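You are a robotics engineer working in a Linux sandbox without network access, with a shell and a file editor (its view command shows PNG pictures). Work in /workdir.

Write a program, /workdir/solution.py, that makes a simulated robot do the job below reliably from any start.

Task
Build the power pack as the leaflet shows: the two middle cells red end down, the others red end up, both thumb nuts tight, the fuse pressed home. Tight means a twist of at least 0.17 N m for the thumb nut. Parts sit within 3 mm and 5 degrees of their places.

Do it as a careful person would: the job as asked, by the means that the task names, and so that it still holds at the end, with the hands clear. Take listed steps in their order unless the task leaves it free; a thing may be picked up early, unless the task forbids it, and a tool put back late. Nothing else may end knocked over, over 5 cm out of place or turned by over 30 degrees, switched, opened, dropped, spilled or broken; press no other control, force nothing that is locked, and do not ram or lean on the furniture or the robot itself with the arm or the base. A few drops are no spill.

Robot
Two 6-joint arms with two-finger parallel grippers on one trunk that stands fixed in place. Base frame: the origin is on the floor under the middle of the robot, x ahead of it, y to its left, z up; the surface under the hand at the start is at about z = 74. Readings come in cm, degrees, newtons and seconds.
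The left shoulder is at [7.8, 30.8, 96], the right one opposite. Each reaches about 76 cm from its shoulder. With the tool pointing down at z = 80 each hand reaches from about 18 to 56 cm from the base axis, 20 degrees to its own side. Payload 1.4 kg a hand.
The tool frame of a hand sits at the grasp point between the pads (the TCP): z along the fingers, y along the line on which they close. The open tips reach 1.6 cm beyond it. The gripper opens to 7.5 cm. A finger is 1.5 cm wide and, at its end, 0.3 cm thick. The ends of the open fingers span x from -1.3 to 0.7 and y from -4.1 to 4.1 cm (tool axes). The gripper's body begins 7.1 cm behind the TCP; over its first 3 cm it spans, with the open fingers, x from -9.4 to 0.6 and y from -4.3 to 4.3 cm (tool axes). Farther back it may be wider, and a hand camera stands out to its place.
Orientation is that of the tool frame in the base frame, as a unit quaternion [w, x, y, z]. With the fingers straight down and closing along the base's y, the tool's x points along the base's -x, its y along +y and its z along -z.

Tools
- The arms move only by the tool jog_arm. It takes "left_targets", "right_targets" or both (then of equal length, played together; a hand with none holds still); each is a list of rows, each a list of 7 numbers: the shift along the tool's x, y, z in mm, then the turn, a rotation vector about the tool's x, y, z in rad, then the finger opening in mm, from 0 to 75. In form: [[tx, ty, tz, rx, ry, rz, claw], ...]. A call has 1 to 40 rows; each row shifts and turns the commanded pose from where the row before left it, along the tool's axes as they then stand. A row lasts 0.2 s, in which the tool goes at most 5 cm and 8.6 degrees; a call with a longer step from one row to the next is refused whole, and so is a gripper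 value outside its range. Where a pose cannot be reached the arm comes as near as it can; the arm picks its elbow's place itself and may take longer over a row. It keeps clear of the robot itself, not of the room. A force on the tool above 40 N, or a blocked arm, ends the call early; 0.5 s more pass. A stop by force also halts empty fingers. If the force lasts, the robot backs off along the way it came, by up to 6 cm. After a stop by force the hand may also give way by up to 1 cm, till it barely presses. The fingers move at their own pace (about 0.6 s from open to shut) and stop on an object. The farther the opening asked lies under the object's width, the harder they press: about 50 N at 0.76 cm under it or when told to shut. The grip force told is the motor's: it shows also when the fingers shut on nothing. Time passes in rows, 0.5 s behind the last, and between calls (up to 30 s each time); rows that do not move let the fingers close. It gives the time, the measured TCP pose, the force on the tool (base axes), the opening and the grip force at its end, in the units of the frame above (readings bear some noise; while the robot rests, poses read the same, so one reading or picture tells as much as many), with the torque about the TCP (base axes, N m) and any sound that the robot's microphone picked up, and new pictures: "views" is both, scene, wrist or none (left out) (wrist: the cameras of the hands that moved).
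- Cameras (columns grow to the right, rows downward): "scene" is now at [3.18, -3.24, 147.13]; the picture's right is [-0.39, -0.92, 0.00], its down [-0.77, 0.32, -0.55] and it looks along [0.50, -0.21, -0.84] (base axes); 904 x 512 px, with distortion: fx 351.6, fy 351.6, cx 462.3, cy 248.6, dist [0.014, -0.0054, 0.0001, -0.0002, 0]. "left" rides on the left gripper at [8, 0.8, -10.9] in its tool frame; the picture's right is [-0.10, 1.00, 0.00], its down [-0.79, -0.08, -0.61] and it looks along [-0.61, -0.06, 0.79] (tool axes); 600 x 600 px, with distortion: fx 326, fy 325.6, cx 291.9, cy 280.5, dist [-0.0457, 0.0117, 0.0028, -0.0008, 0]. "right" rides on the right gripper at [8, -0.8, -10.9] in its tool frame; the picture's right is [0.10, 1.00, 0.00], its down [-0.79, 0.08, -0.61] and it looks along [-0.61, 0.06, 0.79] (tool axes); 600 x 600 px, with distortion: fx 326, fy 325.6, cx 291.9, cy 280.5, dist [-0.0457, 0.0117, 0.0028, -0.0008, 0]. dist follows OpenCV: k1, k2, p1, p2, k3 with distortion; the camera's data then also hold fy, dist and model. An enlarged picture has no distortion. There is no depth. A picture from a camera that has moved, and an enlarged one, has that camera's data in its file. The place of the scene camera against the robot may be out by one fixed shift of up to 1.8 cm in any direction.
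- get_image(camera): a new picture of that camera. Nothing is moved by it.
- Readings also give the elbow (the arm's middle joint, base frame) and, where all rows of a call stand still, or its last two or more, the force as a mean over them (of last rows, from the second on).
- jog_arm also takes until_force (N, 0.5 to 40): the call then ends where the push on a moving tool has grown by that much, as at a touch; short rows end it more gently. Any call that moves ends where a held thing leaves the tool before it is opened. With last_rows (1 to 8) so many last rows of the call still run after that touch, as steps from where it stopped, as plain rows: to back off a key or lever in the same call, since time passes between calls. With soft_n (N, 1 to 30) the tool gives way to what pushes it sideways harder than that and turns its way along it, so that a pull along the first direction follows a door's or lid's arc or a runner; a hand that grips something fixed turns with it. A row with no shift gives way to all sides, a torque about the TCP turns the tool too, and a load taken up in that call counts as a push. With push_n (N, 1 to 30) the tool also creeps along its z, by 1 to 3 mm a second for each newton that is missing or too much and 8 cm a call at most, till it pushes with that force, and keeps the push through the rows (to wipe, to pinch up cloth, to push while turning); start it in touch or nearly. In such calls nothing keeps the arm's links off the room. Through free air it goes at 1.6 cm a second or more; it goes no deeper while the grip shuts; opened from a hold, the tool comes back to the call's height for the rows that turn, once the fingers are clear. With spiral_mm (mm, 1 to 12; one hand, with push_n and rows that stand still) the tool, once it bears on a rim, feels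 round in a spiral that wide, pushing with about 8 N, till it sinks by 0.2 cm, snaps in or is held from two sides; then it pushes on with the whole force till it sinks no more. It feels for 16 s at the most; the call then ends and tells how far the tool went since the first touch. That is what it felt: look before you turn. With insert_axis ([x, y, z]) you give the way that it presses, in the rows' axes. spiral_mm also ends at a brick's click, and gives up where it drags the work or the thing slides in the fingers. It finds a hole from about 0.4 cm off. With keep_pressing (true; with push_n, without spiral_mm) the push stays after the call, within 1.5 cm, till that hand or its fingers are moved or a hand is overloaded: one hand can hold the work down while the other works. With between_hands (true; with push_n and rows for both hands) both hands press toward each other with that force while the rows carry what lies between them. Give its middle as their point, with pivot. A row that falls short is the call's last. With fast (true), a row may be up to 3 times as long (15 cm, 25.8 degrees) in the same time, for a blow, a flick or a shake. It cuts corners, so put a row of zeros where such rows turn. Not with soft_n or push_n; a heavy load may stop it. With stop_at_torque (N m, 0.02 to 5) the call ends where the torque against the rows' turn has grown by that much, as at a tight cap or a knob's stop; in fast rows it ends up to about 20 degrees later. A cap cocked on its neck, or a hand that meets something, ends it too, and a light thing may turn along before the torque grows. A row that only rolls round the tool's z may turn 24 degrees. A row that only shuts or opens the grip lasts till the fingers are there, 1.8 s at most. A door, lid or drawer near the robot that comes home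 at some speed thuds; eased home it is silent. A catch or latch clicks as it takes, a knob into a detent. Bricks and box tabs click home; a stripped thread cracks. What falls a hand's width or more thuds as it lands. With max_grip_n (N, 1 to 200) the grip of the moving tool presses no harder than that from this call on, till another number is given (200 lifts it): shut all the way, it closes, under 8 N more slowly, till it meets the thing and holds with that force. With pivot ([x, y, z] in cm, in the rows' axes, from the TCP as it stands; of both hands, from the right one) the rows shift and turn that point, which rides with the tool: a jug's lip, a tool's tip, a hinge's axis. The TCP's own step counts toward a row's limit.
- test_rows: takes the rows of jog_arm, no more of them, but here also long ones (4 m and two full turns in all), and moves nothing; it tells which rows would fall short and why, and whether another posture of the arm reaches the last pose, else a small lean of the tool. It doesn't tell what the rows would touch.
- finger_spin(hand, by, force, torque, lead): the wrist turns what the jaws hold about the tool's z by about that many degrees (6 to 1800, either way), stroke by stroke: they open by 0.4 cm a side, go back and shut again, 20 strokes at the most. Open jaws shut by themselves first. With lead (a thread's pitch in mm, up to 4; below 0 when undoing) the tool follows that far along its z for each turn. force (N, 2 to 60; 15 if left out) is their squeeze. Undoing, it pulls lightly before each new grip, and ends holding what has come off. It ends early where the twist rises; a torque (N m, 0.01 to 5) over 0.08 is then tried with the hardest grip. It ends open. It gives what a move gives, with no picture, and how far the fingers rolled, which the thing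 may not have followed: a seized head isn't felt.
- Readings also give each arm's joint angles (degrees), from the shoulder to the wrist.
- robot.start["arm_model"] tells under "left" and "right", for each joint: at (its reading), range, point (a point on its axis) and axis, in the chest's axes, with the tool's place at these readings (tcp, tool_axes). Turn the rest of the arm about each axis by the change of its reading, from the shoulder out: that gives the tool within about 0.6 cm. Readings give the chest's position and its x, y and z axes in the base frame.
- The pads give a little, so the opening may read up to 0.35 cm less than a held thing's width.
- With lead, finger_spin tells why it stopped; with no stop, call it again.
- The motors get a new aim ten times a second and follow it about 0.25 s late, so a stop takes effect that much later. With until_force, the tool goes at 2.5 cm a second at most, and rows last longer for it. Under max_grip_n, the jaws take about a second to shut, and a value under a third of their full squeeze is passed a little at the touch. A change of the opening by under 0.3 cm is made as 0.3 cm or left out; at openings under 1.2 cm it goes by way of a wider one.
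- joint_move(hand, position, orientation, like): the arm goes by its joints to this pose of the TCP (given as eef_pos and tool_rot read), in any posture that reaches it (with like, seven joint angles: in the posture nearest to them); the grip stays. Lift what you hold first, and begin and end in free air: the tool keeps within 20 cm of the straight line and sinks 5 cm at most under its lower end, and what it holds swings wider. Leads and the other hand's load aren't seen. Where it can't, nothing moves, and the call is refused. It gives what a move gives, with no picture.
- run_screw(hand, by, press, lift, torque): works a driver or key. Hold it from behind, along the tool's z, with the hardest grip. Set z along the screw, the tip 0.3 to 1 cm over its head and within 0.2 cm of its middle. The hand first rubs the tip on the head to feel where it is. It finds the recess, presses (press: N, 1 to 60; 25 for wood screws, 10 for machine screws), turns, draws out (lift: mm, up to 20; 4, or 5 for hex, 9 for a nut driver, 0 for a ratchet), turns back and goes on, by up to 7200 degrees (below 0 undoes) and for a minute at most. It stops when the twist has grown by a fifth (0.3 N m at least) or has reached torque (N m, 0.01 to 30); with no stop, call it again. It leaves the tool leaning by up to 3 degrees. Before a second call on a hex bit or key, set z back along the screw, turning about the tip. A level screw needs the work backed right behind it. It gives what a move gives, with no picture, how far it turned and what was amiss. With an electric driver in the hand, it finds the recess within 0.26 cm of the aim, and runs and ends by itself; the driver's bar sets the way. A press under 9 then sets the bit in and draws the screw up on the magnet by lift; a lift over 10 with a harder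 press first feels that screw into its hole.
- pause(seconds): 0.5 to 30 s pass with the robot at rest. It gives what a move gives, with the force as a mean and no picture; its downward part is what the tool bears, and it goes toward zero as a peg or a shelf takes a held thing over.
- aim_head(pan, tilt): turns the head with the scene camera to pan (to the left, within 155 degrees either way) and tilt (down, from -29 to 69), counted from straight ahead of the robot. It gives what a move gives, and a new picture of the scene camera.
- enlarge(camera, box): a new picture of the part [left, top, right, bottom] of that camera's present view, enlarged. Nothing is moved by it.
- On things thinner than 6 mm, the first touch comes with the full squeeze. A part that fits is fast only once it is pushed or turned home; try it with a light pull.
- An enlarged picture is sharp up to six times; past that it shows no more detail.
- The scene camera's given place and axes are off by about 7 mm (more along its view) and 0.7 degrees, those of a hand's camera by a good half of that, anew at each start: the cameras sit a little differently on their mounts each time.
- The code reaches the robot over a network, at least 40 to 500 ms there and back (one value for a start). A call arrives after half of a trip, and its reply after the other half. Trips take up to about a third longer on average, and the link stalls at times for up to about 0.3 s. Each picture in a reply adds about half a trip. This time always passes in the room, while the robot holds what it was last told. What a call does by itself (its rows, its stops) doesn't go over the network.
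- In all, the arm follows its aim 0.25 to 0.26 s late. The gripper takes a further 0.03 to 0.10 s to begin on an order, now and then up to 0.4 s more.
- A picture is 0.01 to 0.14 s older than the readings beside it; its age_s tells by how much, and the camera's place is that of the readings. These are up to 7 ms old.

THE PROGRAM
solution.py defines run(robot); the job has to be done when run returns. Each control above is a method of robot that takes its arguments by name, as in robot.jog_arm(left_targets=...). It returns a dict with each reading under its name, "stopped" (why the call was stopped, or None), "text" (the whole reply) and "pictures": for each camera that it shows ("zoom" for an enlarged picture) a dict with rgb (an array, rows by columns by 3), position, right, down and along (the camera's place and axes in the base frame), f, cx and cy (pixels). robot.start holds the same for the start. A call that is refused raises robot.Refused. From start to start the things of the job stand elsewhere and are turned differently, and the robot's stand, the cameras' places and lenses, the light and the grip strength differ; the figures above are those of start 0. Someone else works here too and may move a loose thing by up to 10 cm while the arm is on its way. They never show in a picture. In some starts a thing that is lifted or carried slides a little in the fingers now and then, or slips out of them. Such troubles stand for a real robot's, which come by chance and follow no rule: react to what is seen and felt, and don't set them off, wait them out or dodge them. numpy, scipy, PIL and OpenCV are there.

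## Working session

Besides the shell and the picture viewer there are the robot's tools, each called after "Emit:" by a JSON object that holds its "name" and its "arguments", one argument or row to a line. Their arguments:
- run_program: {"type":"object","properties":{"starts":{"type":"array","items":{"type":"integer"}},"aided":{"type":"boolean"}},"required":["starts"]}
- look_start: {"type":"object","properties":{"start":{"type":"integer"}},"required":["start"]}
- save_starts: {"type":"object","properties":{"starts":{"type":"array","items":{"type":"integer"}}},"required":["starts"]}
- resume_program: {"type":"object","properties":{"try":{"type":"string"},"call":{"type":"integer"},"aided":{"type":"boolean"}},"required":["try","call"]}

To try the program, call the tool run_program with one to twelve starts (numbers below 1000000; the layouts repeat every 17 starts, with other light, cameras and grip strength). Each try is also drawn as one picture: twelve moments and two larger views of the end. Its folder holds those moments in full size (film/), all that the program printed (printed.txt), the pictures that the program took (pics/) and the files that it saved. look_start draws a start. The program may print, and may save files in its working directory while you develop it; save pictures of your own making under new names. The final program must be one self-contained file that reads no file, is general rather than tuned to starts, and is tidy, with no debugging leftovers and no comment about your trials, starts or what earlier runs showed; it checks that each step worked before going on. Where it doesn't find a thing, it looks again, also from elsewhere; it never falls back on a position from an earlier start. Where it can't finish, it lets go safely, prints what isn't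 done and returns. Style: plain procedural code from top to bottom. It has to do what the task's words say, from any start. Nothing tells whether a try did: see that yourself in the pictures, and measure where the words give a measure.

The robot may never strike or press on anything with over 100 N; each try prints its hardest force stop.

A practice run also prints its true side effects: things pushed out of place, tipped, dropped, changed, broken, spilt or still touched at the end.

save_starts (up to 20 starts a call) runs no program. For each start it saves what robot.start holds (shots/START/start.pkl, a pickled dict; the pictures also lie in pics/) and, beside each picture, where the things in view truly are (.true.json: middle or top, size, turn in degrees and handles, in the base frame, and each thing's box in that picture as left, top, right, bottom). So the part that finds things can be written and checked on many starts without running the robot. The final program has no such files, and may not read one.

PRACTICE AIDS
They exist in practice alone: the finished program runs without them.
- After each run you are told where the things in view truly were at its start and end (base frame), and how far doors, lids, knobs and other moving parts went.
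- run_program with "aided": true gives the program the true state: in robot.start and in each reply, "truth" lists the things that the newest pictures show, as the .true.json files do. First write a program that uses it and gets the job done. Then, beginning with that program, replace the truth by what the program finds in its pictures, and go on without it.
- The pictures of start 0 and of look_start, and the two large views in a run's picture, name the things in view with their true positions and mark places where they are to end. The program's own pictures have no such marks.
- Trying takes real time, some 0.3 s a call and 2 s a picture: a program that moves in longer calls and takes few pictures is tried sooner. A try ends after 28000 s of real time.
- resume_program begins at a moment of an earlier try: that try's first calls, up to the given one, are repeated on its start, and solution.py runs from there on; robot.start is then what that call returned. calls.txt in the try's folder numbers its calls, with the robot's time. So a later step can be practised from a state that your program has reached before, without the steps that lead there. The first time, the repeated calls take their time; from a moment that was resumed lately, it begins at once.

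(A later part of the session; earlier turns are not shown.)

```bash
cd /workdir/dev; cat src/d_kin.py src/e_arm.py src/f_calib.py exp/common.py exp/e7.py
```

```text
# ----------------------------------------------------------------------------- the arms' geometry
# Joint angles are counted as on the right arm, with the wrist's sideways joint from its middle.

SIDE = {"left": 1, "right": -1}
LOW = np.array([-120, -60, 24, -84, -80, -112.0])
HIGH = np.array([120, 110, 168, 84, 80, 112.0])
AXES = (2, 1, 1, 1, 0, 2)


def link_frames(hand, q):
    """The frames of the six joints and of the tool."""
    steps = [pose(rz(q[0]), (6, 30 * SIDE[hand], 96)), pose(ry(q[1]), (2, 0, 0)), pose(ry(q[2]), (0, 0, 26.4)),
             pose(ry(q[3]), (-6, 0, 24.5)), pose(rx(q[4]), (0, 0, 7.4)), pose(rz(q[5])), pose(p=(4.4, 0, 16.625))]
    frames = [steps[0]]
    for step in steps[1:]:
        frames.append(frames[-1] @ step)
    return frames


def forward(hand, q):
    return link_frames(hand, q)[-1]


def jacobian(hand, q):
    """The tool's shift (cm) and turn (degrees) in base axes for a degree of each joint."""
    frames = link_frames(hand, q)
    axes = np.array([F[:3, a] for F, a in zip(frames, AXES)])
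    arms = frames[-1][:3, 3] - np.array([F[:3, 3] for F in frames[:6]])
    return np.r_[np.radians(np.cross(axes, arms).T), axes.T]


def inverse(hand, T):
    """The joint angles for a tool pose, or None where it is too far."""
    wrist = T[:3, 3] - T[:3, :3] @ (4.4, 0, 16.625) - (6, 30 * SIDE[hand], 96)
    q1 = np.degrees(np.arctan2(wrist[1], wrist[0]))
    M = rz(-q1) @ T[:3, :3]
    pitch = np.degrees(np.arctan2(M[0, 2], M[2, 2])) % 360
    q5 = np.degrees(np.arcsin(np.clip(-M[1, 2], -1, 1)))
    N = (ry(pitch) @ rx(q5)).T @ M
    out = np.hypot(wrist[0], wrist[1]) - 2 - 7.4 * np.sin(np.radians(pitch))
    up = wrist[2] - 7.4 * np.cos(np.radians(pitch))
    forearm = np.hypot(24.5, 6)
    c = (out ** 2 + up ** 2 - 26.4 ** 2 - forearm ** 2) / (2 * 26.4 * forearm)
    if abs(c) > 1:
        return None
    bend = np.arccos(c)
    q2 = np.degrees(np.arctan2(out, up) - np.arctan2(forearm * np.sin(bend), 26.4 + forearm * c))
    q3 = np.degrees(bend + np.arctan2(6, 24.5))
    return np.array([q1, q2, q3, pitch - q2 - q3, q5, np.degrees(np.arctan2(N[1, 0], N[0, 0]))])


def room(hand, T):
    """How many degrees the joints keep from their limits at a tool pose; negative where it is out of reach."""
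    q = inverse(hand, T)
    return -90.0 if q is None else float(np.minimum(q - LOW, HIGH - q).min())


def pointing(yaw, lean=0.0):
    """The tool pointing down with its camera toward -x, its tip leaning away from the camera, then turned by yaw."""
    return rz(yaw) @ ry(180 - lean)


def read_pose(reply, hand):
    w, x, y, z = reply[hand + "_tool_rot"]
    return pose(Rotation.from_quat([x, y, z, w]).as_matrix(), reply[hand + "_eef_pos"])


# ----------------------------------------------------------------------------- driving the arms
# The joints lag behind their aim by a band of friction. Every move leads each joint by that band,
# and ends by taking the lead away, so that the arm does not creep on.

BAND = np.array([0.35, 0.72, 0.72, 0.62, 0.68, 0.62])
LAG = np.array([0.05, 0.1, 0.08, 0.17, 0.17, 0.17])
ROW_TIME = 0.2


class Trouble(Exception):
    """A step did not go as planned."""


def make_arm(robot, hand):
    """An arm's state. Its joint angles q are the readings plus the offsets found by calibration."""
    read = inverse(hand, read_pose(robot.start, hand))
    mount = inv(read_pose(robot.start, hand)) @ camera_frame(robot.start["pictures"][hand])
    return dict(robot=robot, hand=hand, q=read, aim=read, offset=np.zeros(6), band=BAND.copy(), mount=mount,
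                claw=7.5, width=robot.start[hand + "_grip_width"], held=None, adrift=False)


def tool(arm):
    return forward(arm["hand"], arm["q"])


def take_reply(arm, reply):
    read = inverse(arm["hand"], read_pose(reply, arm["hand"]))
    if read is None:
        read = np.array(reply[arm["hand"] + "_joint angles"])[[0, 1, 3, 4, 5, 6]] - (0, 0, 0, 0, 90, 0)
        read[[0, 4, 5]] *= -SIDE[arm["hand"]]
    arm.update(q=read + arm["offset"], width=reply[arm["hand"] + "_grip_width"], reply=reply)
    if reply["stopped"]:
        arm.update(aim=read, adrift=True)


def send(arm, aims, **options):
    """Sends a series of joint aims as rows. Gives why the arm stopped early, or None."""
    hand, rows, last = arm["hand"], [], arm["aim"]
    for aim in aims:
        d = difference(forward(hand, last), forward(hand, aim))
        n = int(max(np.linalg.norm(d[:3]) / 4.8, np.degrees(np.linalg.norm(d[3:])) / 8.3)) + 1
        for k in range(n):
            d = difference(*(forward(hand, last + (aim - last) * j / n) for j in (k, k + 1)))
            rows.append([*(10 * d[:3]).tolist(), *d[3:].tolist(), 10 * float(arm["claw"])])
        last = aim
    arm["aim"] = last
    for first in range(0, len(rows), 40):
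        reply = arm["robot"].jog_arm(**{hand + "_targets": rows[first:first + 40]}, views="none", **options)
        take_reply(arm, reply)
        if reply["stopped"]:
            return reply["stopped"]
    return None


def drive(arm, path, wait=2, free=True, **options):
    """Follows joint angles, one set to a row. In free air, the miss at the end is learnt from."""
    path = np.r_[[arm["q"]], path]
    speed = np.gradient(np.r_[path, path[-1:]], axis=0)[:-1] / ROW_TIME
    speed[[0, -1]] = 0
    way, run, aims = np.zeros(6), np.zeros(6), []
    for k, q in enumerate(path):
        step = path[min(k + 1, len(path) - 1)] - path[max(k - 1, 0)]
        turned = (abs(step) > 0.04) & (np.sign(step) != way)
        way = np.where(turned, np.sign(step), way)
        run = np.where(turned, 0, run) + abs(q - path[max(k - 1, 0)])
        band = arm["band"] + (0, 0.95 * max(np.sin(np.radians(q[1])), 0), 0, 0, 0, 0)
        aims.append(q - arm["offset"] + way * band + LAG * speed[k])
    stopped = send(arm, aims + aims[-1:] * wait + [path[-1] - arm["offset"]], **options)
    if free and not stopped:
        miss = np.where((run > 1) | arm["adrift"], arm["q"] - path[-1], 0)
        arm["aim"] = arm["aim"] + miss * (1.0 if arm["adrift"] else 0.6)
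        arm["band"] = np.clip(arm["band"] - 0.1 * way * np.clip(miss, -0.5, 0.5), 0.6 * BAND, 1.6 * BAND)
        arm["adrift"] = False
    return stopped


def between(a, b, n=None):
    """Joint angles on the way from a to b, without a."""
    n = n or int(abs(b - a).max() / 3) + 1
    return [a + (b - a) * k / n for k in range(1, n + 1)]


def straight(hand, A, B):
    """Joint angles along a straight line between two tool poses, or None where it leaves the arm's reach."""
    d = difference(A, B)
    n = int(max(np.linalg.norm(d[:3]), np.degrees(np.linalg.norm(d[3:])) / 3)) + 1
    path = [inverse(hand, nudge(A, d * k / n)) for k in range(1, n + 1)]
    return None if any(q is None for q in path) else path


def paced(arm, path, speed):
    """One set of joint angles to a row along a path, easing in and out of speed (cm/s)."""
    path = np.r_[[arm["q"]], path]
    poses = [forward(arm["hand"], q) for q in path]
    steps = np.array([difference(A, B) for A, B in zip(poses, poses[1:])])
    rows = np.max([np.linalg.norm(steps[:, :3], axis=1) / (speed * ROW_TIME),
                   np.degrees(np.linalg.norm(steps[:, 3:], axis=1)) / min(7.2, 0.7 * speed),
                   abs(np.diff(path, axis=0)).max(1) / 9], axis=0)
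    done = np.r_[0, np.cumsum(rows + 1e-6)]
    n = int(done[-1] + 2.6)
    pace = np.minimum(1, np.minimum(np.arange(n) + 1.2, np.arange(n)[::-1] + 0.7) / 2.2)
    return np.array([np.interp(np.cumsum(pace) / pace.sum() * done[-1], done, joint) for joint in path.T]).T


def line(arm, T, speed=8.0, **options):
    path = straight(arm["hand"], tool(arm), T)
    if path is None:
        raise Trouble("a move leaves the arm's reach")
    return drive(arm, paced(arm, path, speed), **options)


def set_fingers(arm, opening, force=None):
    arm["claw"] = float(np.clip(opening, 0, 7.5))
    send(arm, [arm["aim"]] * 2, **({"max_grip_n": force} if force else {}))


def settle(arm, T, within, back=UP, tries=4):
    """Brings the tool to a pose within so many cm across the direction back, from which it comes in.

    Joints stick when they are moved by a little, so each try backs off and comes in afresh."""
    hand = arm["hand"]
    goal, away = inverse(hand, T), inverse(hand, pose(p=1.3 * back) @ T)
    if goal is None or away is None:
        raise Trouble("a pose is out of reach")
    J = jacobian(hand, goal)[:3]
    across = np.eye(3) - np.outer(back, back)
    signs = np.array(list(itertools.product((-1, 1), repeat=6)))
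    options = signs * np.maximum(abs(away - goal), (0.9, 1.4, 1.4, 1.4, 1.3, 1.3))
    swing = options @ J.T
    away = goal + options[np.argmin(np.linalg.norm(swing - 1.3 * back, axis=1))]
    for _ in range(tries):
        miss = tool(arm)[:3, 3] - T[:3, 3]
        turn = np.degrees(np.linalg.norm(difference(tool(arm), T)[3:]))
        if np.linalg.norm(across @ miss) < within and abs(miss @ back) < within + 0.12 and turn < 0.5 + 6 * within:
            return True
        if drive(arm, between(arm["q"], away, 2) + [away] + between(away, goal, 4)):
            return False
    return False


# ----------------------------------------------------------------------------- room for the hands

def body_of(solids):
    """Solids gathered for distance tests."""
    points, planes = [], []
    for s in solids:
        edges = s["edges"][:, :3]
        points.append(move_points(s["frame"], edges[::1 + len(edges) // 110]))
        planes.append(s["planes"] * (1, 1, 1, -1) @ inv(s["frame"]))
    sizes = np.array([len(p) for p in planes])
    return dict(points=np.concatenate(points), planes=np.concatenate(planes), starts=np.cumsum(sizes) - sizes)


def outside(body, points):
    """How far the nearest of the points lies outside a body; a little less than that by its corners."""
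    if not len(points):
        return np.inf
    heights = body["planes"][:, :3] @ points.T + body["planes"][:, 3:]
    return float(np.maximum.reduceat(heights, body["starts"]).min())


@functools.lru_cache(200)
def hand_solids(opening):
    return fingers(opening) + PALM + WRIST


@functools.lru_cache(200)
def hand_body(opening):
    return body_of(hand_solids(opening))


def gap(body, T, obstacles):
    """The room between a body at pose T and the table or obstacles, which are bodies; up to 4 cm."""
    points = move_points(T, body["points"])
    low, high = points.min(0) - 4, points.max(0) + 4
    room_left = min(4.0, points[:, 2].min() - TABLE)
    for other in obstacles:
        if room_left < 0:
            break
        theirs = other["points"]
        mine = points[((points > theirs.min(0) - room_left) & (points < theirs.max(0) + room_left)).all(1)]
        theirs = theirs[((theirs > low) & (theirs < high)).all(1)]
        room_left = min(room_left, outside(other, mine), outside(body, move_points(inv(T), theirs)))
    return room_left


# ----------------------------------------------------------------------------- looking with the hands

SIGHT = unit(np.array([-0.42, 0.0, 0.91]))


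def corners_of(shape, T):
    return np.concatenate([move_points(T @ s["frame"], s["corners"]) for s in shape])


def grid(reach, step, heights=(0.0,)):
    ticks = np.arange(-round(reach / step), round(reach / step) + 1) * step
    return np.array([(x, y, z) for x in ticks for y in ticks for z in heights if np.hypot(x, y) <= reach + step / 2])


def hand_picture(arm, u, v, half):
    """A square from a hand's camera, enlarged, with the camera's calibrated pose and the fingers that are in the way."""
    size = min(arm["robot"].start["pictures"][arm["hand"]]["rgb"].shape[:2])
    half = int(np.clip(half, size / 8, size / 2))
    u, v = np.clip((u, v), half, size - half).astype(int).tolist()
    reply = arm["robot"].enlarge(camera=arm["hand"], box=[u - half, v - half, u + half, v + half])
    picture = prepare(reply["pictures"]["zoom"])
    own = placed(hand_outline(round(arm["width"], 1)), inv(arm["mount"]))
    return dict(picture, frame=tool(arm) @ arm["mount"], own=own, covered=coverage(picture, own))


@functools.lru_cache(200)
def hand_outline(opening):
    return fingers(opening + 0.1, 0.1) + PALM


def look(arm, points, margin=1.5):
    """A picture from a hand's camera that takes in these places."""
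    lens = arm["robot"].start["pictures"][arm["hand"]]
    seen = move_points(inv(tool(arm) @ arm["mount"]), points)
    uv = np.clip(project(lens, seen), 0, lens["rgb"].shape[0])
    half = np.ptp(uv, axis=0).max() / 2 + margin * lens["f"] / max(seen[:, 2].mean(), 5)
    return hand_picture(arm, *(uv.min(0) + uv.max(0)) / 2, half)


def coverage(picture, solids):
    """Marks the pixels that these solids, given in the camera's frame, cover."""
    mask = np.zeros(picture["image"].shape[:2], np.float32)
    for s in solids:
        corners = move_points(s["frame"], s["corners"])
        corners = corners[corners[:, 2] > 0.5]
        if len(corners) > 2:
            cv2.fillConvexPoly(mask, cv2.convexHull(project(picture, corners).clip(-4000, 4000).astype(np.int32)), 1)
    return mask


def sighting_poses(hand, target, count):
    """Joint angles, as unlike each other as may be, from which a hand's camera sees a target from the robot's side."""
    options = []
    bearing = np.degrees(np.arctan2(target[1] - 30 * SIDE[hand], target[0] - 6))
    for turn, lean, sway, height in itertools.product(range(-90, 91, 15), (-10, 5, 20, 35), (-15, 0, 15), (17, 21)):
        R = rz(bearing + turn) @ rx(sway) @ pointing(0, lean)
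        sight, camera = R @ SIGHT, R @ (8, 0, -10.9)
        distance = (TABLE + height + camera[2] - target[2]) / max(-sight[2], 0.01)
        T = pose(R, target - distance * sight - camera)
        front = move_points(T, hand_body(7.5)["points"])[:, 0].max()
        if distance < 40 and room(hand, T) > 6 and T[0, 3] > 20 and front < target[0] + 5 and T[1, 3] * SIDE[hand] > -18:
            options.append(inverse(hand, T))
    if len(options) < count:
        raise Trouble("the base cannot be seen from near enough")
    options = np.array(options)
    chosen = [options[np.argmin(np.linalg.norm(options - options.mean(0), axis=1))]]
    while len(chosen) < count:
        apart = np.linalg.norm((options[:, None] - np.array(chosen)) * (1, 1, 1, 1, 1, 0.7), axis=2)
        chosen.append(options[apart.min(1).argmax()])
    return sorted(chosen, key=lambda q: q[5] * SIDE[hand])


def find_fingers(arm, pictures):
    """Sets the camera's place on the hand from the fingers' outline in pictures with different backgrounds."""
    picture = dict(pictures[0], image=np.percentile([p["image"] for p in pictures], 75, axis=0).astype(np.float32))
    del picture["covered"]
    shape, expected = fingertips(), inv(arm["mount"])
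    T = search(picture, shape, [expected], grid(1.0, 0.1, (-1, -0.5, 0, 0.5, 1)), slack=0.12, keep=1)[0][1]
    T, score, _ = refine(picture, shape, T, expected, (0.5, 0.5, 0.5, 0.02, 0.02, 0.02), reach=0.3)
    arm["fingers"] = (T, np.array([0.06, 0.04, 0.1])) if score > 0.6 else (expected, np.full(3, 0.35))


def solve_offsets(arms, sightings, base):
    """Fits the joints' offsets, the cameras' mounts and the base's place to all sightings of the base."""
    base = pose(base[:3, :3], (*base[:2, 3], TABLE))

    def unpack(x):
        fits = {arm["hand"]: (v[:6], inv(nudge(arm["fingers"][0], np.r_[v[6:9], np.radians(v[9:])])))
                for arm, v in zip(arms, x[4:].reshape(-1, 12))}
        return fits, pose(p=x[:3]) @ base @ pose(rz(x[3]))

    def misses(x):
        fits, place = unpack(x)
        out = [x[:4] / (3, 3, 0.05, 3)]
        out += [v / np.r_[[2.5] * 6, arm["fingers"][1], [0.3] * 3] for arm, v in zip(arms, x[4:].reshape(-1, 12))]
        for hand, read, seen in sightings:
            d = difference(forward(hand, read + fits[hand][0]) @ fits[hand][1] @ seen, place)
            out.append(np.r_[d[:3] / (0.06, 0.06, 0.08), np.degrees(d[3:]) / 0.25])
        return np.concatenate(out)

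    result = least_squares(misses, np.zeros(4 + 12 * len(arms)), loss="soft_l1", f_scale=2)
    fits, place = unpack(result.x)
    for arm in arms:
        offset, arm["mount"] = fits[arm["hand"]]
        arm["q"], arm["offset"] = arm["q"] - arm["offset"] + offset, offset
    return place, float(np.sqrt(np.mean(result.fun[-6 * len(sightings):] ** 2)))


def park_pose(hand):
    return inverse(hand, pose(pointing(0), (26, 42 * SIDE[hand], 98)))


def calibrate(arms, base):
    """Looks at the base from several postures of each arm to learn where the hands and cameras truly are."""
    sightings = []
    for arm in arms:
        arm["fingers"] = (inv(arm["mount"]), np.full(3, 0.35))
    for arm in arms:
        lens, pictures, before = arm["robot"].start["pictures"][arm["hand"]], [], len(sightings)
        for q in sighting_poses(arm["hand"], base[:3, 3] + 2 * UP, 5):
            drive(arm, paced(arm, between(arm["q"], q), 20))
            picture = hand_picture(arm, lens["cx"], lens["cy"] - 0.2 * lens["f"], 0.58 * lens["f"])
            pictures.append(picture)
            view = inv(picture["frame"])
            starts = [view @ base @ pose(rz(turn)) for turn in (-6, 0, 6)]
            fits = []
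            for _, T in search(picture, BASE, starts, grid(5, 0.3, (-2, 0, 2)), slack=0.3, keep=2):
                for reach in (1.0, 0.3):
                    T, score, _ = refine(picture, BASE, T, T, (2, 2, 2, 4, 4, 4), picture["own"], reach)
                fits.append((score, T))
            score, T = max(fits, key=lambda fit: fit[0])
            if score > 0.6:
                sightings.append((arm["hand"], arm["q"] - arm["offset"], T))
                base, _ = solve_offsets(arms, sightings, base)
        if len(sightings) < before + 3:
            raise Trouble("the %s hand's camera does not see the base" % arm["hand"])
        find_fingers(arm, pictures)
        drive(arm, paced(arm, between(arm["q"], park_pose(arm["hand"])), 20))
    return solve_offsets(arms, sightings, base)

import pickle,time
np.set_printoptions(precision=2,suppress=True,linewidth=200)
def truth(r,name):
    t=r['truth']; t=t['things'] if isinstance(t,dict) else t
    return [x for x in t if x['name']==name]
def tpose(t): return pose(rz(t['yaw']),(*t['centre'][:2],t['foot_top_z'][0]))
def goto(arm,T,speed=20): return drive(arm,paced(arm,between(arm['q'],inverse(arm['hand'],T)),speed))
def boot(robot):
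    arms=[make_arm(robot,h) for h in ('right','left')]
    for a in arms: drive(a,paced(a,between(a['q'],park_pose(a['hand'])),20))
    return arms
def cal(robot,arms):
    B0=tpose(truth(robot.start,'pack base')[0])
    B,rms=calibrate(arms,pose(p=(1,-1,0))@B0@pose(rz(2)))
    d=difference(B0,B); print('base err',d[:3],np.degrees(d[5]).round(2),'rms',round(rms,2),'t',arms[1]['reply']['time_s'])
    for a in arms: print(a['offset'],a['mount'][:3,3],a['band'],a['fingers'][1][0])
    return B
def run(robot):
    arms=boot(robot); B=cal(robot,arms); R,L=arms
    # touch the table
    set_fingers(R,0)
    P=pose(pointing(0),(33,-22,78)); goto(R,pose(p=(0,0,10))@P); line(R,P); print(settle(R,P,.08),tool(R)[:3,3])
    for z in (76.5,76,75.6,75.2,74.8,74.4,73.5,72.5):
        line(R,pose(p=(0,0,2))@P@pose(p=(0,0,2)))
        line(R,pose(P[:3,:3],(33,-22,z)),4,free=False)
        print(z,tool(R)[:3,3],R['reply']['right_force'],R['reply']['stopped'])
    line(R,pose(p=(0,0,14))@P)
    # move the base
    post=min((move_points(B,(x,0,4.6)) for x in (-POST,POST)),key=lambda p:p[1])
    yaw=np.degrees(np.arctan2(B[1,0],B[0,0]))
    for k in range(12):
        G=pose(pointing(yaw+30*k,42),post)@pose(p=(0,0,-.5))
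        if room('right',G)>3 and k%2==0: print(k,room('right',G)); break
    set_fingers(R,3.5)
    pre=G@pose(p=(0,0,-4)); goto(R,pose(p=(-3,0,6))@pre); line(R,pre); line(R,G); print(settle(R,G,.15,back=-G[:3,2]))
    set_fingers(R,0,50); print(R['width'],robot.pause(seconds=1)['right_mean force'])
    robot.get_image(camera='right')
    line(R,pose(p=(0,0,2))@G,4); print(tool(R)[:3,3]-G[:3,3],robot.pause(seconds=1)['right_mean force']); robot.get_image(camera='right')
    line(R,pose(p=(-9,0,2))@G,6); line(R,pose(p=(-9,0,-.3))@G,3,free=False)
    set_fingers(R,3.5); line(R,tool(R)@pose(p=(0,0,-6)))
    robot.get_image(camera='right')
```

Emit:
{"name": "run_program", "arguments": {
  "starts": [5],
  "aided": true
}}

```text
start 5: the program ran to its end; ended at 145 s after 60 calls; force stops 0; side effects: none; picture: runs/010_start5/film.png
truly, at the start (base frame, cm): pack base middle [59.9, -2.5, 78.9], turned -84.0 degrees; cell middle [64.8, 15.1, 77.2], turned -48.0 degrees; cell middle [60.2, 14.7, 77.2], turned -79.0 degrees; cell middle [54.9, 12.1, 77.6], turned -90.0 degrees; cell middle [40.7, 24.1, 77.2], turned 64.0 degrees; cell middle [49.5, 16.7, 77.6], turned -90.0 degrees; cell middle [34.2, 7.6, 77.2], turned 117.0 degrees; spacer frame middle [34.4, 18.6, 74.4], turned 93.0 degrees; wide contact cap middle [40.8, -28.7, 74.6], turned -71.0 degrees; narrow contact cap middle [54.2, -36.0, 74.6], turned 173.0 degrees; protection board middle [41.7, 9.5, 75.4], turned 76.0 degrees; thumb nut middle [43.4, -10.7, 74.7], turned -44.0 degrees; thumb nut middle [41.1, -15.8, 74.7], turned -126.0 degrees; fuse middle [34.0, -13.0, 74.4], turned -175.0 degrees; blue plug middle [38.1, 41.5, 74.6], turned -90.0 degrees; white plug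 middle [37.9, 37.0, 74.6], turned -90.0 degrees
truly, at the end (base frame, cm): pack base middle [50.9, -2.9, 78.9], turned -84.0 degrees; cell middle [64.8, 15.1, 77.2], turned -48.0 degrees; cell middle [60.2, 14.7, 77.2], turned -79.0 degrees; cell middle [54.9, 12.1, 77.6], turned -90.0 degrees; cell middle [40.7, 24.1, 77.2], turned 64.0 degrees; cell middle [49.5, 16.7, 77.6], turned -90.0 degrees; cell middle [34.2, 7.6, 77.2], turned 117.0 degrees; spacer frame middle [34.4, 18.6, 74.4], turned 93.0 degrees; wide contact cap middle [40.8, -28.7, 74.6], turned -71.0 degrees; narrow contact cap middle [54.2, -36.0, 74.6], turned 173.0 degrees; protection board middle [41.7, 9.5, 75.4], turned 76.0 degrees; thumb nut middle [43.4, -10.7, 74.7], turned -44.0 degrees; thumb nut middle [41.1, -15.8, 74.7], turned -126.0 degrees; fuse middle [34.0, -13.0, 74.4], turned -175.0 degrees; board rest middle [52.2, -22.2, 75.0], turned -90.0 degrees; cell holder middle [52.2, 16.7, 74.8], turned -90.0 degrees
base err [ 1.75 -0.56 -0.02] -1.72 rms 1.71 t 62.4
[-1.97  0.62 -0.35  3.33  0.05 -1.15] [  7.91  -0.6  -10.99] [0.31 0.83 0.75 0.61 0.77 0.63] 0.06
[-1.14  0.1   0.23 -1.65  1.94  1.28] [  8.03   1.19 -11.08] [0.42 0.78 0.82 0.59 0.72 0.64] 0.06
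True [ 33.01 -22.06  77.97]
76.5 [ 32.97 -22.    76.55] [0.8, 0.3, 0.3] None
76 [ 32.88 -21.99  75.99] [-1.1, 0.3, -0.3] None
75.6 [ 32.85 -22.01  75.64] [-0.4, -0.1, 0.0] None
75.2 [ 32.86 -22.02  75.52] [-1.8, -0.4, 3.4] None
74.8 [ 32.76 -21.95  75.52] [-1.5, -0.9, 4.3] None
74.4 [ 32.77 -21.98  75.48] [-2.5, -1.4, 8.4] None
73.5 [ 32.87 -21.96  75.38] [-4.8, -0.5, 14.9] None
72.5 [ 33.07 -21.95  75.3 ] [-1.6, -1.3, 22.5] None
2 39.0512404786868
True
1.26 [-2.9, -1.61, 0.02]
[-0.49 -0.1   0.39] [3.61, 2.76, -3.18]
```

View /workdir/runs/010_start5/film.png

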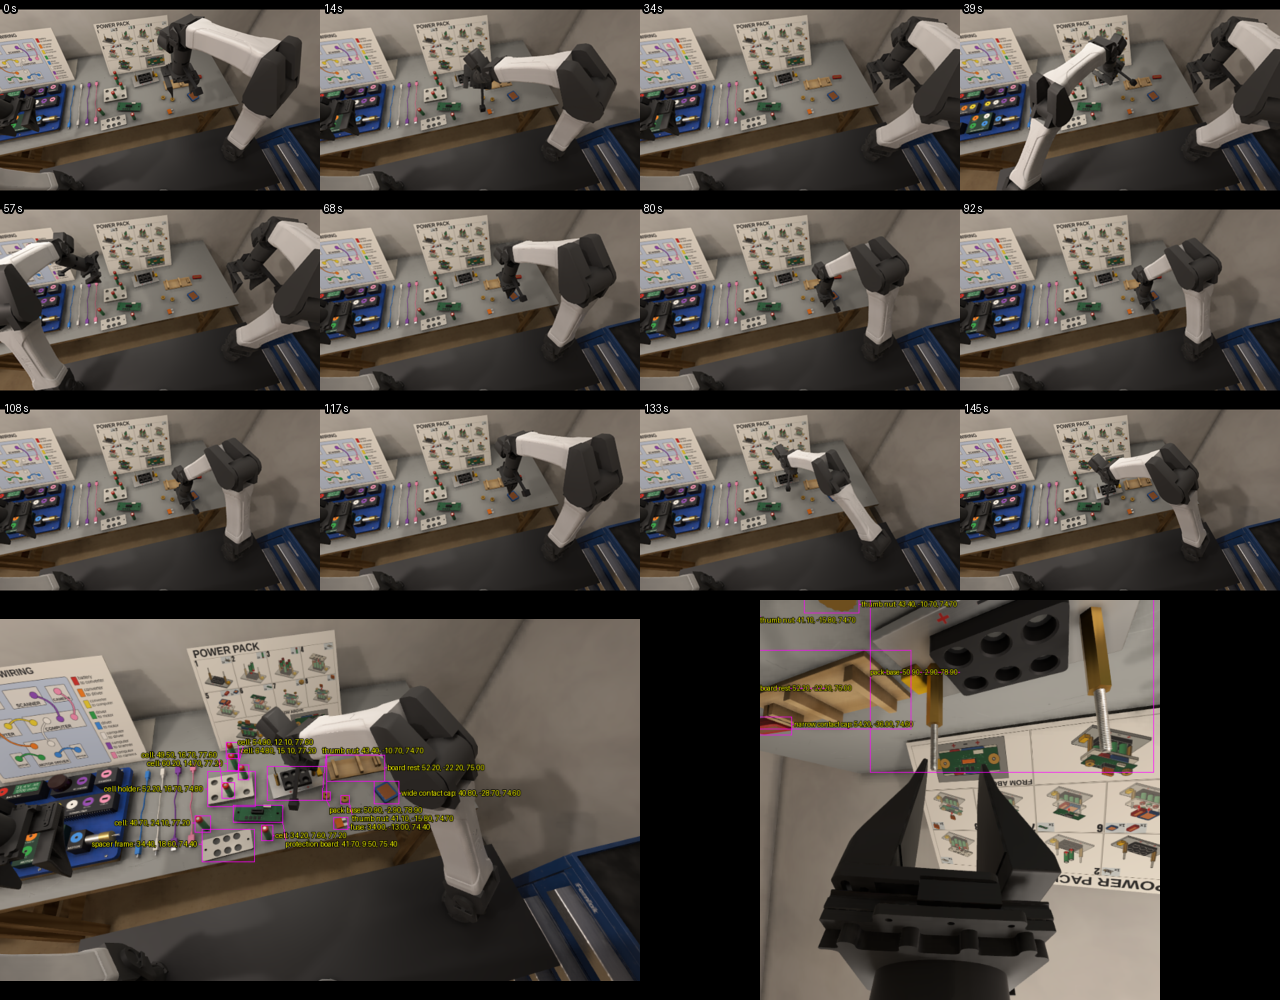

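```bash
cd /workdir; ls runs/010_start5/pics | head -80; cat dev/mont.py dev/lib.py dev/dims.py dev/layouts.py; tail -25 runs/010_start5/calls.txt | cut -c1-150
```

```text
000_left.json
000_left.png
000_right.json
000_right.png
000_scene.json
000_scene.png
005_zoom.json
005_zoom.png
008_zoom.json
008_zoom.png
010_zoom.json
010_zoom.png
013_zoom.json
013_zoom.png
015_zoom.json
015_zoom.png
019_zoom.json
019_zoom.png
022_zoom.json
022_zoom.png
025_zoom.json
025_zoom.png
027_zoom.json
027_zoom.png
030_zoom.json
030_zoom.png
069_right.json
069_right.png
073_right.json
073_right.png
079_right.json
079_right.png
import cv2, numpy as np, sys
def mont(ims, cols, out, w=None):
    ims=[cv2.imread(i) if isinstance(i,str) else i for i in ims]
    if w: ims=[cv2.resize(i,(w,int(i.shape[0]*w/i.shape[1])),interpolation=cv2.INTER_AREA) for i in ims]
    H=max(i.shape[0] for i in ims); W=max(i.shape[1] for i in ims)
    rows=(len(ims)+cols-1)//cols
    M=np.zeros((rows*H,cols*W,3),np.uint8)
    for k,i in enumerate(ims):
        if i.ndim==2: i=cv2.cvtColor(i,cv2.COLOR_GRAY2BGR)
        M[k//cols*H:k//cols*H+i.shape[0],k%cols*W:k%cols*W+i.shape[1]]=i
    cv2.imwrite(out,M)
if __name__=='__main__':
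    mont(sys.argv[4:],int(sys.argv[2]),sys.argv[1],int(sys.argv[3]) or None)
import glob,pickle,sys,time,os,json
for _f in sorted(glob.glob('/workdir/dev/src/*.py')): exec(compile(open(_f).read(),_f,'exec'))
np.set_printoptions(precision=2,suppress=True,linewidth=200)
sys.path.insert(0,'/workdir/dev')
from mont import mont
def overlay(pic,items,others=(),crop=True,scale=1,gamma=0.8):
    im=(255*(np.clip(pic['image'],0,255)/255)**gamma).astype(np.uint8)[...,::-1].copy()
    if scale!=1: im=cv2.resize(im,None,fx=scale,fy=scale,interpolation=cv2.INTER_CUBIC)
    U=[]
    for k,(shape,T) in enumerate(items):
        p,o,c,b=contour(shape,T,others); uv=(project(pic,move_points(T,p))+.5)*scale-.5; U.append(uv)
        for u in uv:
            if abs(u).max()<5000: cv2.circle(im,(int(u[0]*16),int(u[1]*16)),12,[(255,0,255),(0,255,255),(255,255,0)][k%3],-1,cv2.LINE_AA,4)
    if crop and sum(len(u) for u in U):
        U=np.concatenate(U); a=np.maximum(U.min(0)-25,0).astype(int); b=(U.max(0)+25).astype(int)
        if (b-a).min()>10 and a[0]<im.shape[1]-10 and a[1]<im.shape[0]-10: im=im[a[1]:b[1],a[0]:b[0]]
    return im
def undist(p,zoom=1.5,box=None):
    h,w=p['rgb'].shape[:2]; K=np.array([[p['f'],0,p['cx']],[0,p['fy'],p['cy']],[0,0,1]]); K2=K.copy(); K2[1,1]=p['f']; K2[:2]*=zoom
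    m=cv2.initUndistortRectifyMap(K,np.array(p['dist']),None,K2,(int(w*zoom),int(h*zoom)),cv2.CV_32FC1)
    return dict(p,rgb=cv2.remap(p['rgb'],*m,cv2.INTER_CUBIC),f=K2[0,0],cx=K2[0,2],cy=K2[1,2])
from lib import *
from scipy.spatial import cKDTree
def fit_dims(make,p0,views,free,iters=4,prior=0.1,spread=(2,2,2,5,5,5)):
    """views: list of dict(pic,T,G)."""
    p=dict(p0); names=list(free)
    for it in range(iters):
        S=make(p); P=[make({**p,n:p[n]+1e-3}) for n in names]
        A=np.eye(len(names)+1)/prior**2; b=np.array([(p0[n]-p[n])/prior**2 for n in names]+[0]); rs=[];sc=[]
        A[-1,-1]=1
        for v in views:
            pic=v['pic']; T,s,n=refine(pic,S,v['T'],v['T'],v.get('spread',spread),v['G'],reach=0.2); v['T']=T; sc.append(s)
            pts,out,c,bh=contour(S,T,v['G']); q=move_points(T,pts); uv=project(pic,q); k=in_picture(pic,uv)
            pts,out,c,bh,q,uv=[x[k] for x in (pts,out,c,bh,q,uv)]
            nr=unit(project(pic,q+0.01*out@T[:3,:3].T)-uv)
            off,m=edge_candidates(pic,uv,nr,c,bh,5); sig=max(1.2,0.04*pic['f']/T[2,3])
            w=m*np.exp(-.5*(off/sig)**2); j=w.argmax(1); r=off[np.arange(len(j)),j]; w=w.max(1); w=w/(w+.15)
            g=pic['f']/q[:,2:]*np.c_[nr,-(nr*q[:,:2]).sum(1)/q[:,2]]@T[:3,:3]
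            Jp=np.c_[g,np.cross(pts,g)]; Jd=[]
            for S2 in P:
                p2=contour(S2,T,v['G'])[0]; d,i=cKDTree(p2).query(pts)
                Jd.append(np.where(d<0.01,((p2[i]-pts)*g).sum(1)/1e-3,0))
            L=lambda s:sample(pic['image'],(uv+s*nr)[None])[0].sum(1)
            Jd.append(np.tanh(3*np.log((L(3)+20)/(L(-3)+20))))
            Jd=np.array(Jd).T; W=w[:,None]
            sp=np.array(v.get('spread',spread),float); sp[3:]=np.radians(sp[3:])
            Hpp=Jp.T@(W*Jp)+np.diag(1/sp**2); Hpd=Jp.T@(W*Jd); X=np.linalg.solve(Hpp,Hpd)
            A+=Jd.T@(W*Jd)-Hpd.T@X; b+=Jd.T@(w*r)-X.T@(Jp.T@(w*r)); rs.append(np.sqrt((w*r*r).sum()/w.sum()))
        d=np.linalg.solve(A,b)
        for n,x in zip(names,d): p[n]+=x
        print(it,'rms %.3f score %.3f bias px %.2f'%(np.mean(rs),np.mean(sc),d[-1]),{n:round(float(p[n]),3) for n in names})
    return p
import json,glob
def things(s):
    T={}
    out=[]
    for c in ('scene','left','right'):
        for t in json.load(open(f'/workdir/shots/{s}/pics/000_{c}.true.json'))['things']:
            k=(t['name'],tuple(t.get('centre',t.get('top',()))))
            if k not in T: T[k]=t; out.append(t)
    return out
if __name__=='__main__':
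  for s in range(17):
    th=things(s)
    short={'pack base':'B','cell':'c','spacer frame':'F','wide contact cap':'W','narrow contact cap':'N','protection board':'P','thumb nut':'n','fuse':'f'}
    print(s,' '.join('%s(%.0f,%.0f%s)'%(short.get(t['name'],t['name']),*t['centre'][:2],(',%d'%t['yaw'] if t['name'] not in('cell','thumb nut') else '')+(',t%d'%t['tilt'] if t['tilt'] and t['name']!='fuse' else '')+('h' if t['name']=='cell' and t['centre'][2]>77.4 else '')) for t in th if 'plug' not in t['name']))
36 92.1 s jog_arm
37 94.4 s jog_arm
38 97.0 s jog_arm
39 99.3 s jog_arm
40 102.2 s jog_arm
41 104.5 s jog_arm
42 107.5 s jog_arm
43 109.8 s jog_arm
44 113.1 s jog_arm
45 117.2 s jog_arm
46 118.5 s jog_arm
47 121.8 s jog_arm
48 124.5 s jog_arm
49 127.0 s jog_arm
50 128.6 s jog_arm
51 130.3 s pause
52 130.5 s get_image
53 132.9 s jog_arm
54 134.5 s pause
55 134.8 s get_image
56 138.2 s jog_arm
57 140.7 s jog_arm
58 142.1 s jog_arm
59 144.7 s jog_arm
60 144.9 s get_image
```

```bash
cd /workdir; python3 dev/mont.py dev/a.png 3 600 runs/010_start5/pics/069_right.png runs/010_start5/pics/073_right.png runs/010_start5/pics/079_right.png; ls runs/003_start0/pics/*.png; python3 dev/layouts.py
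```

```text
runs/003_start0/pics/000_left.png
runs/003_start0/pics/000_right.png
runs/003_start0/pics/000_scene.png
runs/003_start0/pics/002_scene.png
runs/003_start0/pics/003_zoom.png
runs/003_start0/pics/004_zoom.png
runs/003_start0/pics/005_zoom.png
runs/003_start0/pics/006_zoom.png
runs/003_start0/pics/007_zoom.png
runs/003_start0/pics/008_zoom.png
runs/003_start0/pics/009_zoom.png
runs/003_start0/pics/010_zoom.png
0 B(49,-2,-88) c(55,30) c(55,16h) c(62,-5) c(50,20h) c(50,16h) c(35,15) F(42,17,-90) W(35,-28,-86) N(60,-36,-81) P(43,-34,-89) n(39,-1) n(38,-17) f(54,-42,-51)
1 B(50,-12,-14) c(59,6) c(50,7h) c(49,2h) c(45,12h) c(45,8h) c(31,-11) F(35,6,-90) W(36,-19,-31) N(48,-48,-46) P(59,-38,-176,t31) n(32,-6) n(34,-33) f(38,-40,47)
2 B(45,-0,173) c(40,26) c(46,16h) c(46,12h) c(41,21h) c(41,16h) c(26,-7) F(32,15,-80) W(53,-19,66) N(30,-14,-133) P(40,-24,-176,t31) n(29,-24) n(29,4) f(24,-16,172) cell holder(43,16,-92)
3 B(44,-2,-5) c(54,18) c(43,14h) c(45,10h) c(36,16h) c(38,12h) c(26,-17) F(27,12,-101) W(33,-35,83) N(30,-21,84) P(48,-27,157,t8) n(29,-9) n(24,-28) f(43,-16,-83) board rest(44,-30,-88) cell holder(40,13,-66)
4 B(54,-0,159) c(59,25) c(55,15h) c(55,10h) c(50,19h) c(50,15h) c(34,-8) F(38,17,-108) W(52,-40,2) N(34,-15,-119) P(55,-17,160) n(39,6) n(41,-6) f(41,-31,-139)
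5 B(60,-2,-84) c(65,15) c(60,15) c(55,12h) c(41,24) c(50,17h) c(34,8) F(34,19,93) W(41,-29,-71) N(54,-36,173) P(42,10,76) n(43,-11) n(41,-16) f(34,-13,-175)
6 B(50,-2,-90) c(60,24) c(55,17h) c(59,-3) c(47,25) c(50,17h) c(35,-8) F(38,16,-115) W(61,-10,108) N(36,-22,117) P(52,-19,-97) n(36,2) n(40,1) f(43,-22,-153)
7 B(50,-0,-82) c(63,22) c(57,17h) c(60,7) c(51,21h) c(51,17h) c(40,0) F(41,17,-88) W(40,-24,-51) N(34,10,-9) P(59,-32,-124) n(36,-10) n(37,-4) f(39,-16,-76)
8 B(46,-2,-90) c(60,15) c(50,17h) c(60,7) c(45,26) c(44,17h) c(36,1) F(34,22,178) W(56,-14,-17) N(36,-24,45) P(55,-31,-88) n(32,-14) n(33,-8) f(36,-35,116) board rest(47,-22,-90) cell holder(47,17,-90)
9 B(37,-3,-87) c(38,26) c(44,13h) c(43,9h) c(40,19h) c(39,14h) c(26,-0) F(24,18,-92) W(47,-7,167) N(29,-16,83) P(35,-40,-60) n(21,3) n(30,-27) f(48,-25,-97) board rest(37,-22,-90) cell holder(41,14,-102)
10 B(56,1,165) c(65,24) c(54,16h) c(54,11h) c(41,22) c(48,16h) c(44,-10) F(38,13,-105) W(39,-17,149) N(42,-27,-54) P(62,-18,-89) n(42,-3) n(37,-1) f(34,-25,-119)
11 B(56,0,-167) c(64,23) c(57,17h) c(57,12h) c(53,22h) c(52,17h) c(37,-0) F(41,15,-93) W(45,-20,151) N(62,-13,8) P(44,-33,-72) n(34,-24) n(38,-6) f(48,-16,114)
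12 B(47,-3,-95) c(59,20) c(51,17h) c(58,3) c(44,18h) c(46,14h) c(35,3) F(33,18,-99) W(37,-23,-159) N(57,-3,3) P(51,-23,164,t27) n(31,-12) n(36,-13) f(40,-36,-25)
13 B(50,-6,-135) c(58,10) c(49,12h) c(49,8h) c(44,17h) c(44,13h) c(29,-8) F(31,9,-100) W(31,-39,-83) P(36,-24,-116) n(36,-3) n(38,-12) f(54,-18,7)
14 B(34,-0,-90) c(47,15) c(43,15) c(46,4) c(35,22h) c(35,17h) c(35,12h) F(23,15,-74) W(37,-34,98) N(45,-4,-157) P(35,-20,-31,t4) n(21,-3) n(23,-7) f(22,-31,-86) board rest(33,-20,-101) cell holder(37,17,-90)
15 B(59,-2,86) c(65,12) c(57,16h) c(55,12h) c(53,22h) c(51,18h) c(38,-7) F(41,16,-88) W(38,-16,-53) N(38,-24,103) P(50,-40,-39) n(50,2) n(45,4) f(53,-15,14) board rest(48,-20,-93)
16 B(52,-2,-134) c(55,15) c(49,18h) c(49,13h) c(44,23h) c(44,18h) c(31,-0) F(31,10,-93) W(49,-38,151) N(33,-38,166) P(56,-22,-85) n(40,-23) n(38,5) f(31,-29,133)
```

View /workdir/dev/a.png

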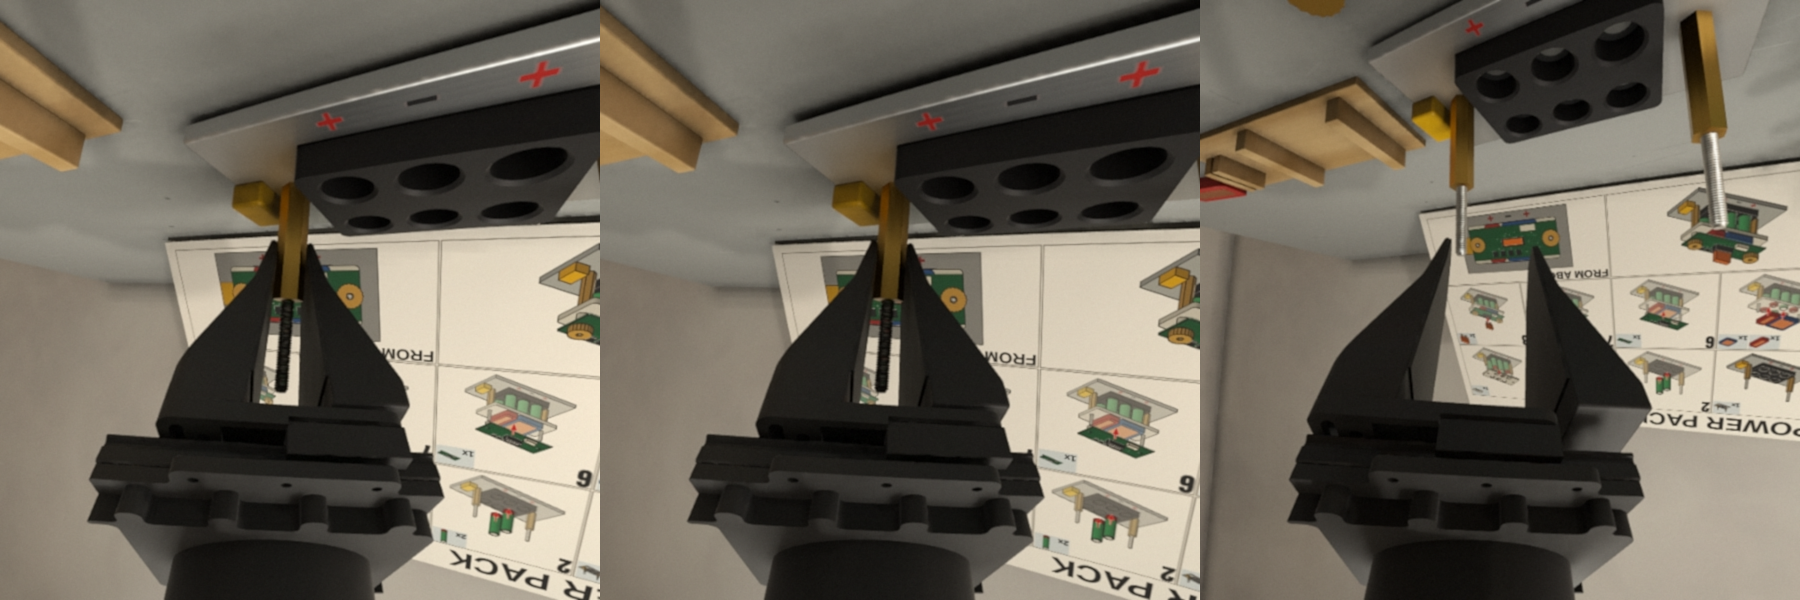

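```bash
cd /workdir
cat runs/003_start0/pics/003_zoom.json; echo; cat runs/003_start0/pics/002_scene.json; echo; python3 -c "
import cv2,glob
for f in sorted(glob.glob('runs/003_start0/pics/*.png')): print(f,cv2.imread(f).shape)
print(cv2.imread('runs/010_start5/pics/005_zoom.png').shape)"; cat dev/exp/e2.py | head -30; cat dev/build.sh
```

```text
{"position": [5.35, -0.86, 149.05], "right": [-0.0866, -0.9962, 0.0], "down": [-0.7046, 0.0613, -0.7069], "along": [0.7043, -0.0612, -0.7073], "f": 2577.8, "cx": 651.9, "cy": 649.2, "age_s": 0.048}
{"position": [5.35, -0.86, 149.05], "right": [-0.0867, -0.9962, 0.0], "down": [-0.7047, 0.0614, -0.7069], "along": [0.7042, -0.0613, -0.7073], "f": 351.6, "cx": 462.3, "cy": 248.6, "fy": 351.6, "dist": [0.014, -0.0054, 0.0001, -0.0002, 0], "model": "radial", "age_s": 0.022}
runs/003_start0/pics/000_left.png (600, 600, 3)
runs/003_start0/pics/000_right.png (600, 600, 3)
runs/003_start0/pics/000_scene.png (512, 904, 3)
runs/003_start0/pics/002_scene.png (512, 904, 3)
runs/003_start0/pics/003_zoom.png (513, 904, 3)
runs/003_start0/pics/004_zoom.png (513, 904, 3)
runs/003_start0/pics/005_zoom.png (513, 904, 3)
runs/003_start0/pics/006_zoom.png (513, 904, 3)
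runs/003_start0/pics/007_zoom.png (513, 904, 3)
runs/003_start0/pics/008_zoom.png (513, 904, 3)
runs/003_start0/pics/009_zoom.png (513, 904, 3)
runs/003_start0/pics/010_zoom.png (513, 904, 3)
(600, 600, 3)
LOG=[]
def run(robot):
    cmd={h:read(robot.start,h) for h in SIDE}
    def go(h,T,claw=75,views='none',hold=0,tag=''):
        rows=rows_between(cmd[h],T,claw)+[[0,0,0,0,0,0,claw]]*hold
        r=robot.jog_arm(**{h+'_targets':rows},views=views); cmd[h]=T
        LOG.append(dict(h=h,cmd=T,tag=tag,r=r,claw=claw))
        if r['stopped']: print(tag,r['stopped'])
        return r
    def zoom(cam,box,tag):
        r=robot.enlarge(camera=cam,box=box); LOG.append(dict(tag=tag,r=r,h=cam))
    CAM=np.array([8,0,-10.9]); AL=np.array([-0.61,0,0.79])
    B=np.array([49.3,-1.8,76.])
    for h in ('right','left'):
        s=SIDE[h]
        for (yaw,pitch,roll,dist) in [(0,0,0,88),(0,-10,0,88),(-40*s,-10,0,88),(-40*s,10,0,88),(-80*s,0,0,88),(-110*s,0,0,88),(-60*s,10,15*s,88),(-30*s,-20,0,88),(0,-10,20*s,88),(30*s,-10,0,88),(-30*s,0,-20*s,88),(-30*s,0,0,96),(-30*s,10,0,100),(-30*s,0,0,88)]:
            R=down(yaw,pitch,roll)
            d=R@ry(10)@AL
            T=pose(R,B-d*((B-R@CAM)[2]-dist)/d[2]-R@CAM)
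            q=ik(h,T)
            if q is None or (q<LO).any() or (q>HI).any() or T[2,3]<86.5: print('skip',h,yaw,pitch,roll,T[:3,3],q); continue
            go(h,T,hold=8,views='wrist',tag='view')
        go(h,pose(down(),(28,40*s,96)))
    robot.aim_head(pan=0,tilt=55)
    h='right'
    for T,claw in ((pose(down(60),(36,-8,97)),75),(pose(down(60)@ry(0),(36,-8,97)),0),(pose(rz(90)@ry(90),(35,10,102)),75),(pose(rz(90)@ry(90)@rz(90),(35,10,102)),75),(pose(rz(90)@ry(90)@rz(90),(35,10,102)),20),(pose(rz(90)@ry(90)@rz(-90),(35,10,102)),0)):
        q=ik(h,T); print(q)
        r=go(h,T,claw=claw,hold=8,views='both',tag='grip')
        p=r['pictures']['scene']; c=inv(campose(p))@(T@[-1,0,-5,1]); u=c[0]/c[2]*p['f']+p['cx']; v=c[1]/c[2]*p['f']+p['cy']
        zoom('scene',[int(u-130),int(v-80),int(u+130),int(v+80)],'gripzoom')
#!/bin/bash
cd /workdir/dev
cat src/*.py ${1:+exp/common.py exp/$1.py} > /workdir/solution.py
python3 -m py_compile /workdir/solution.py && wc -l /workdir/solution.py
```

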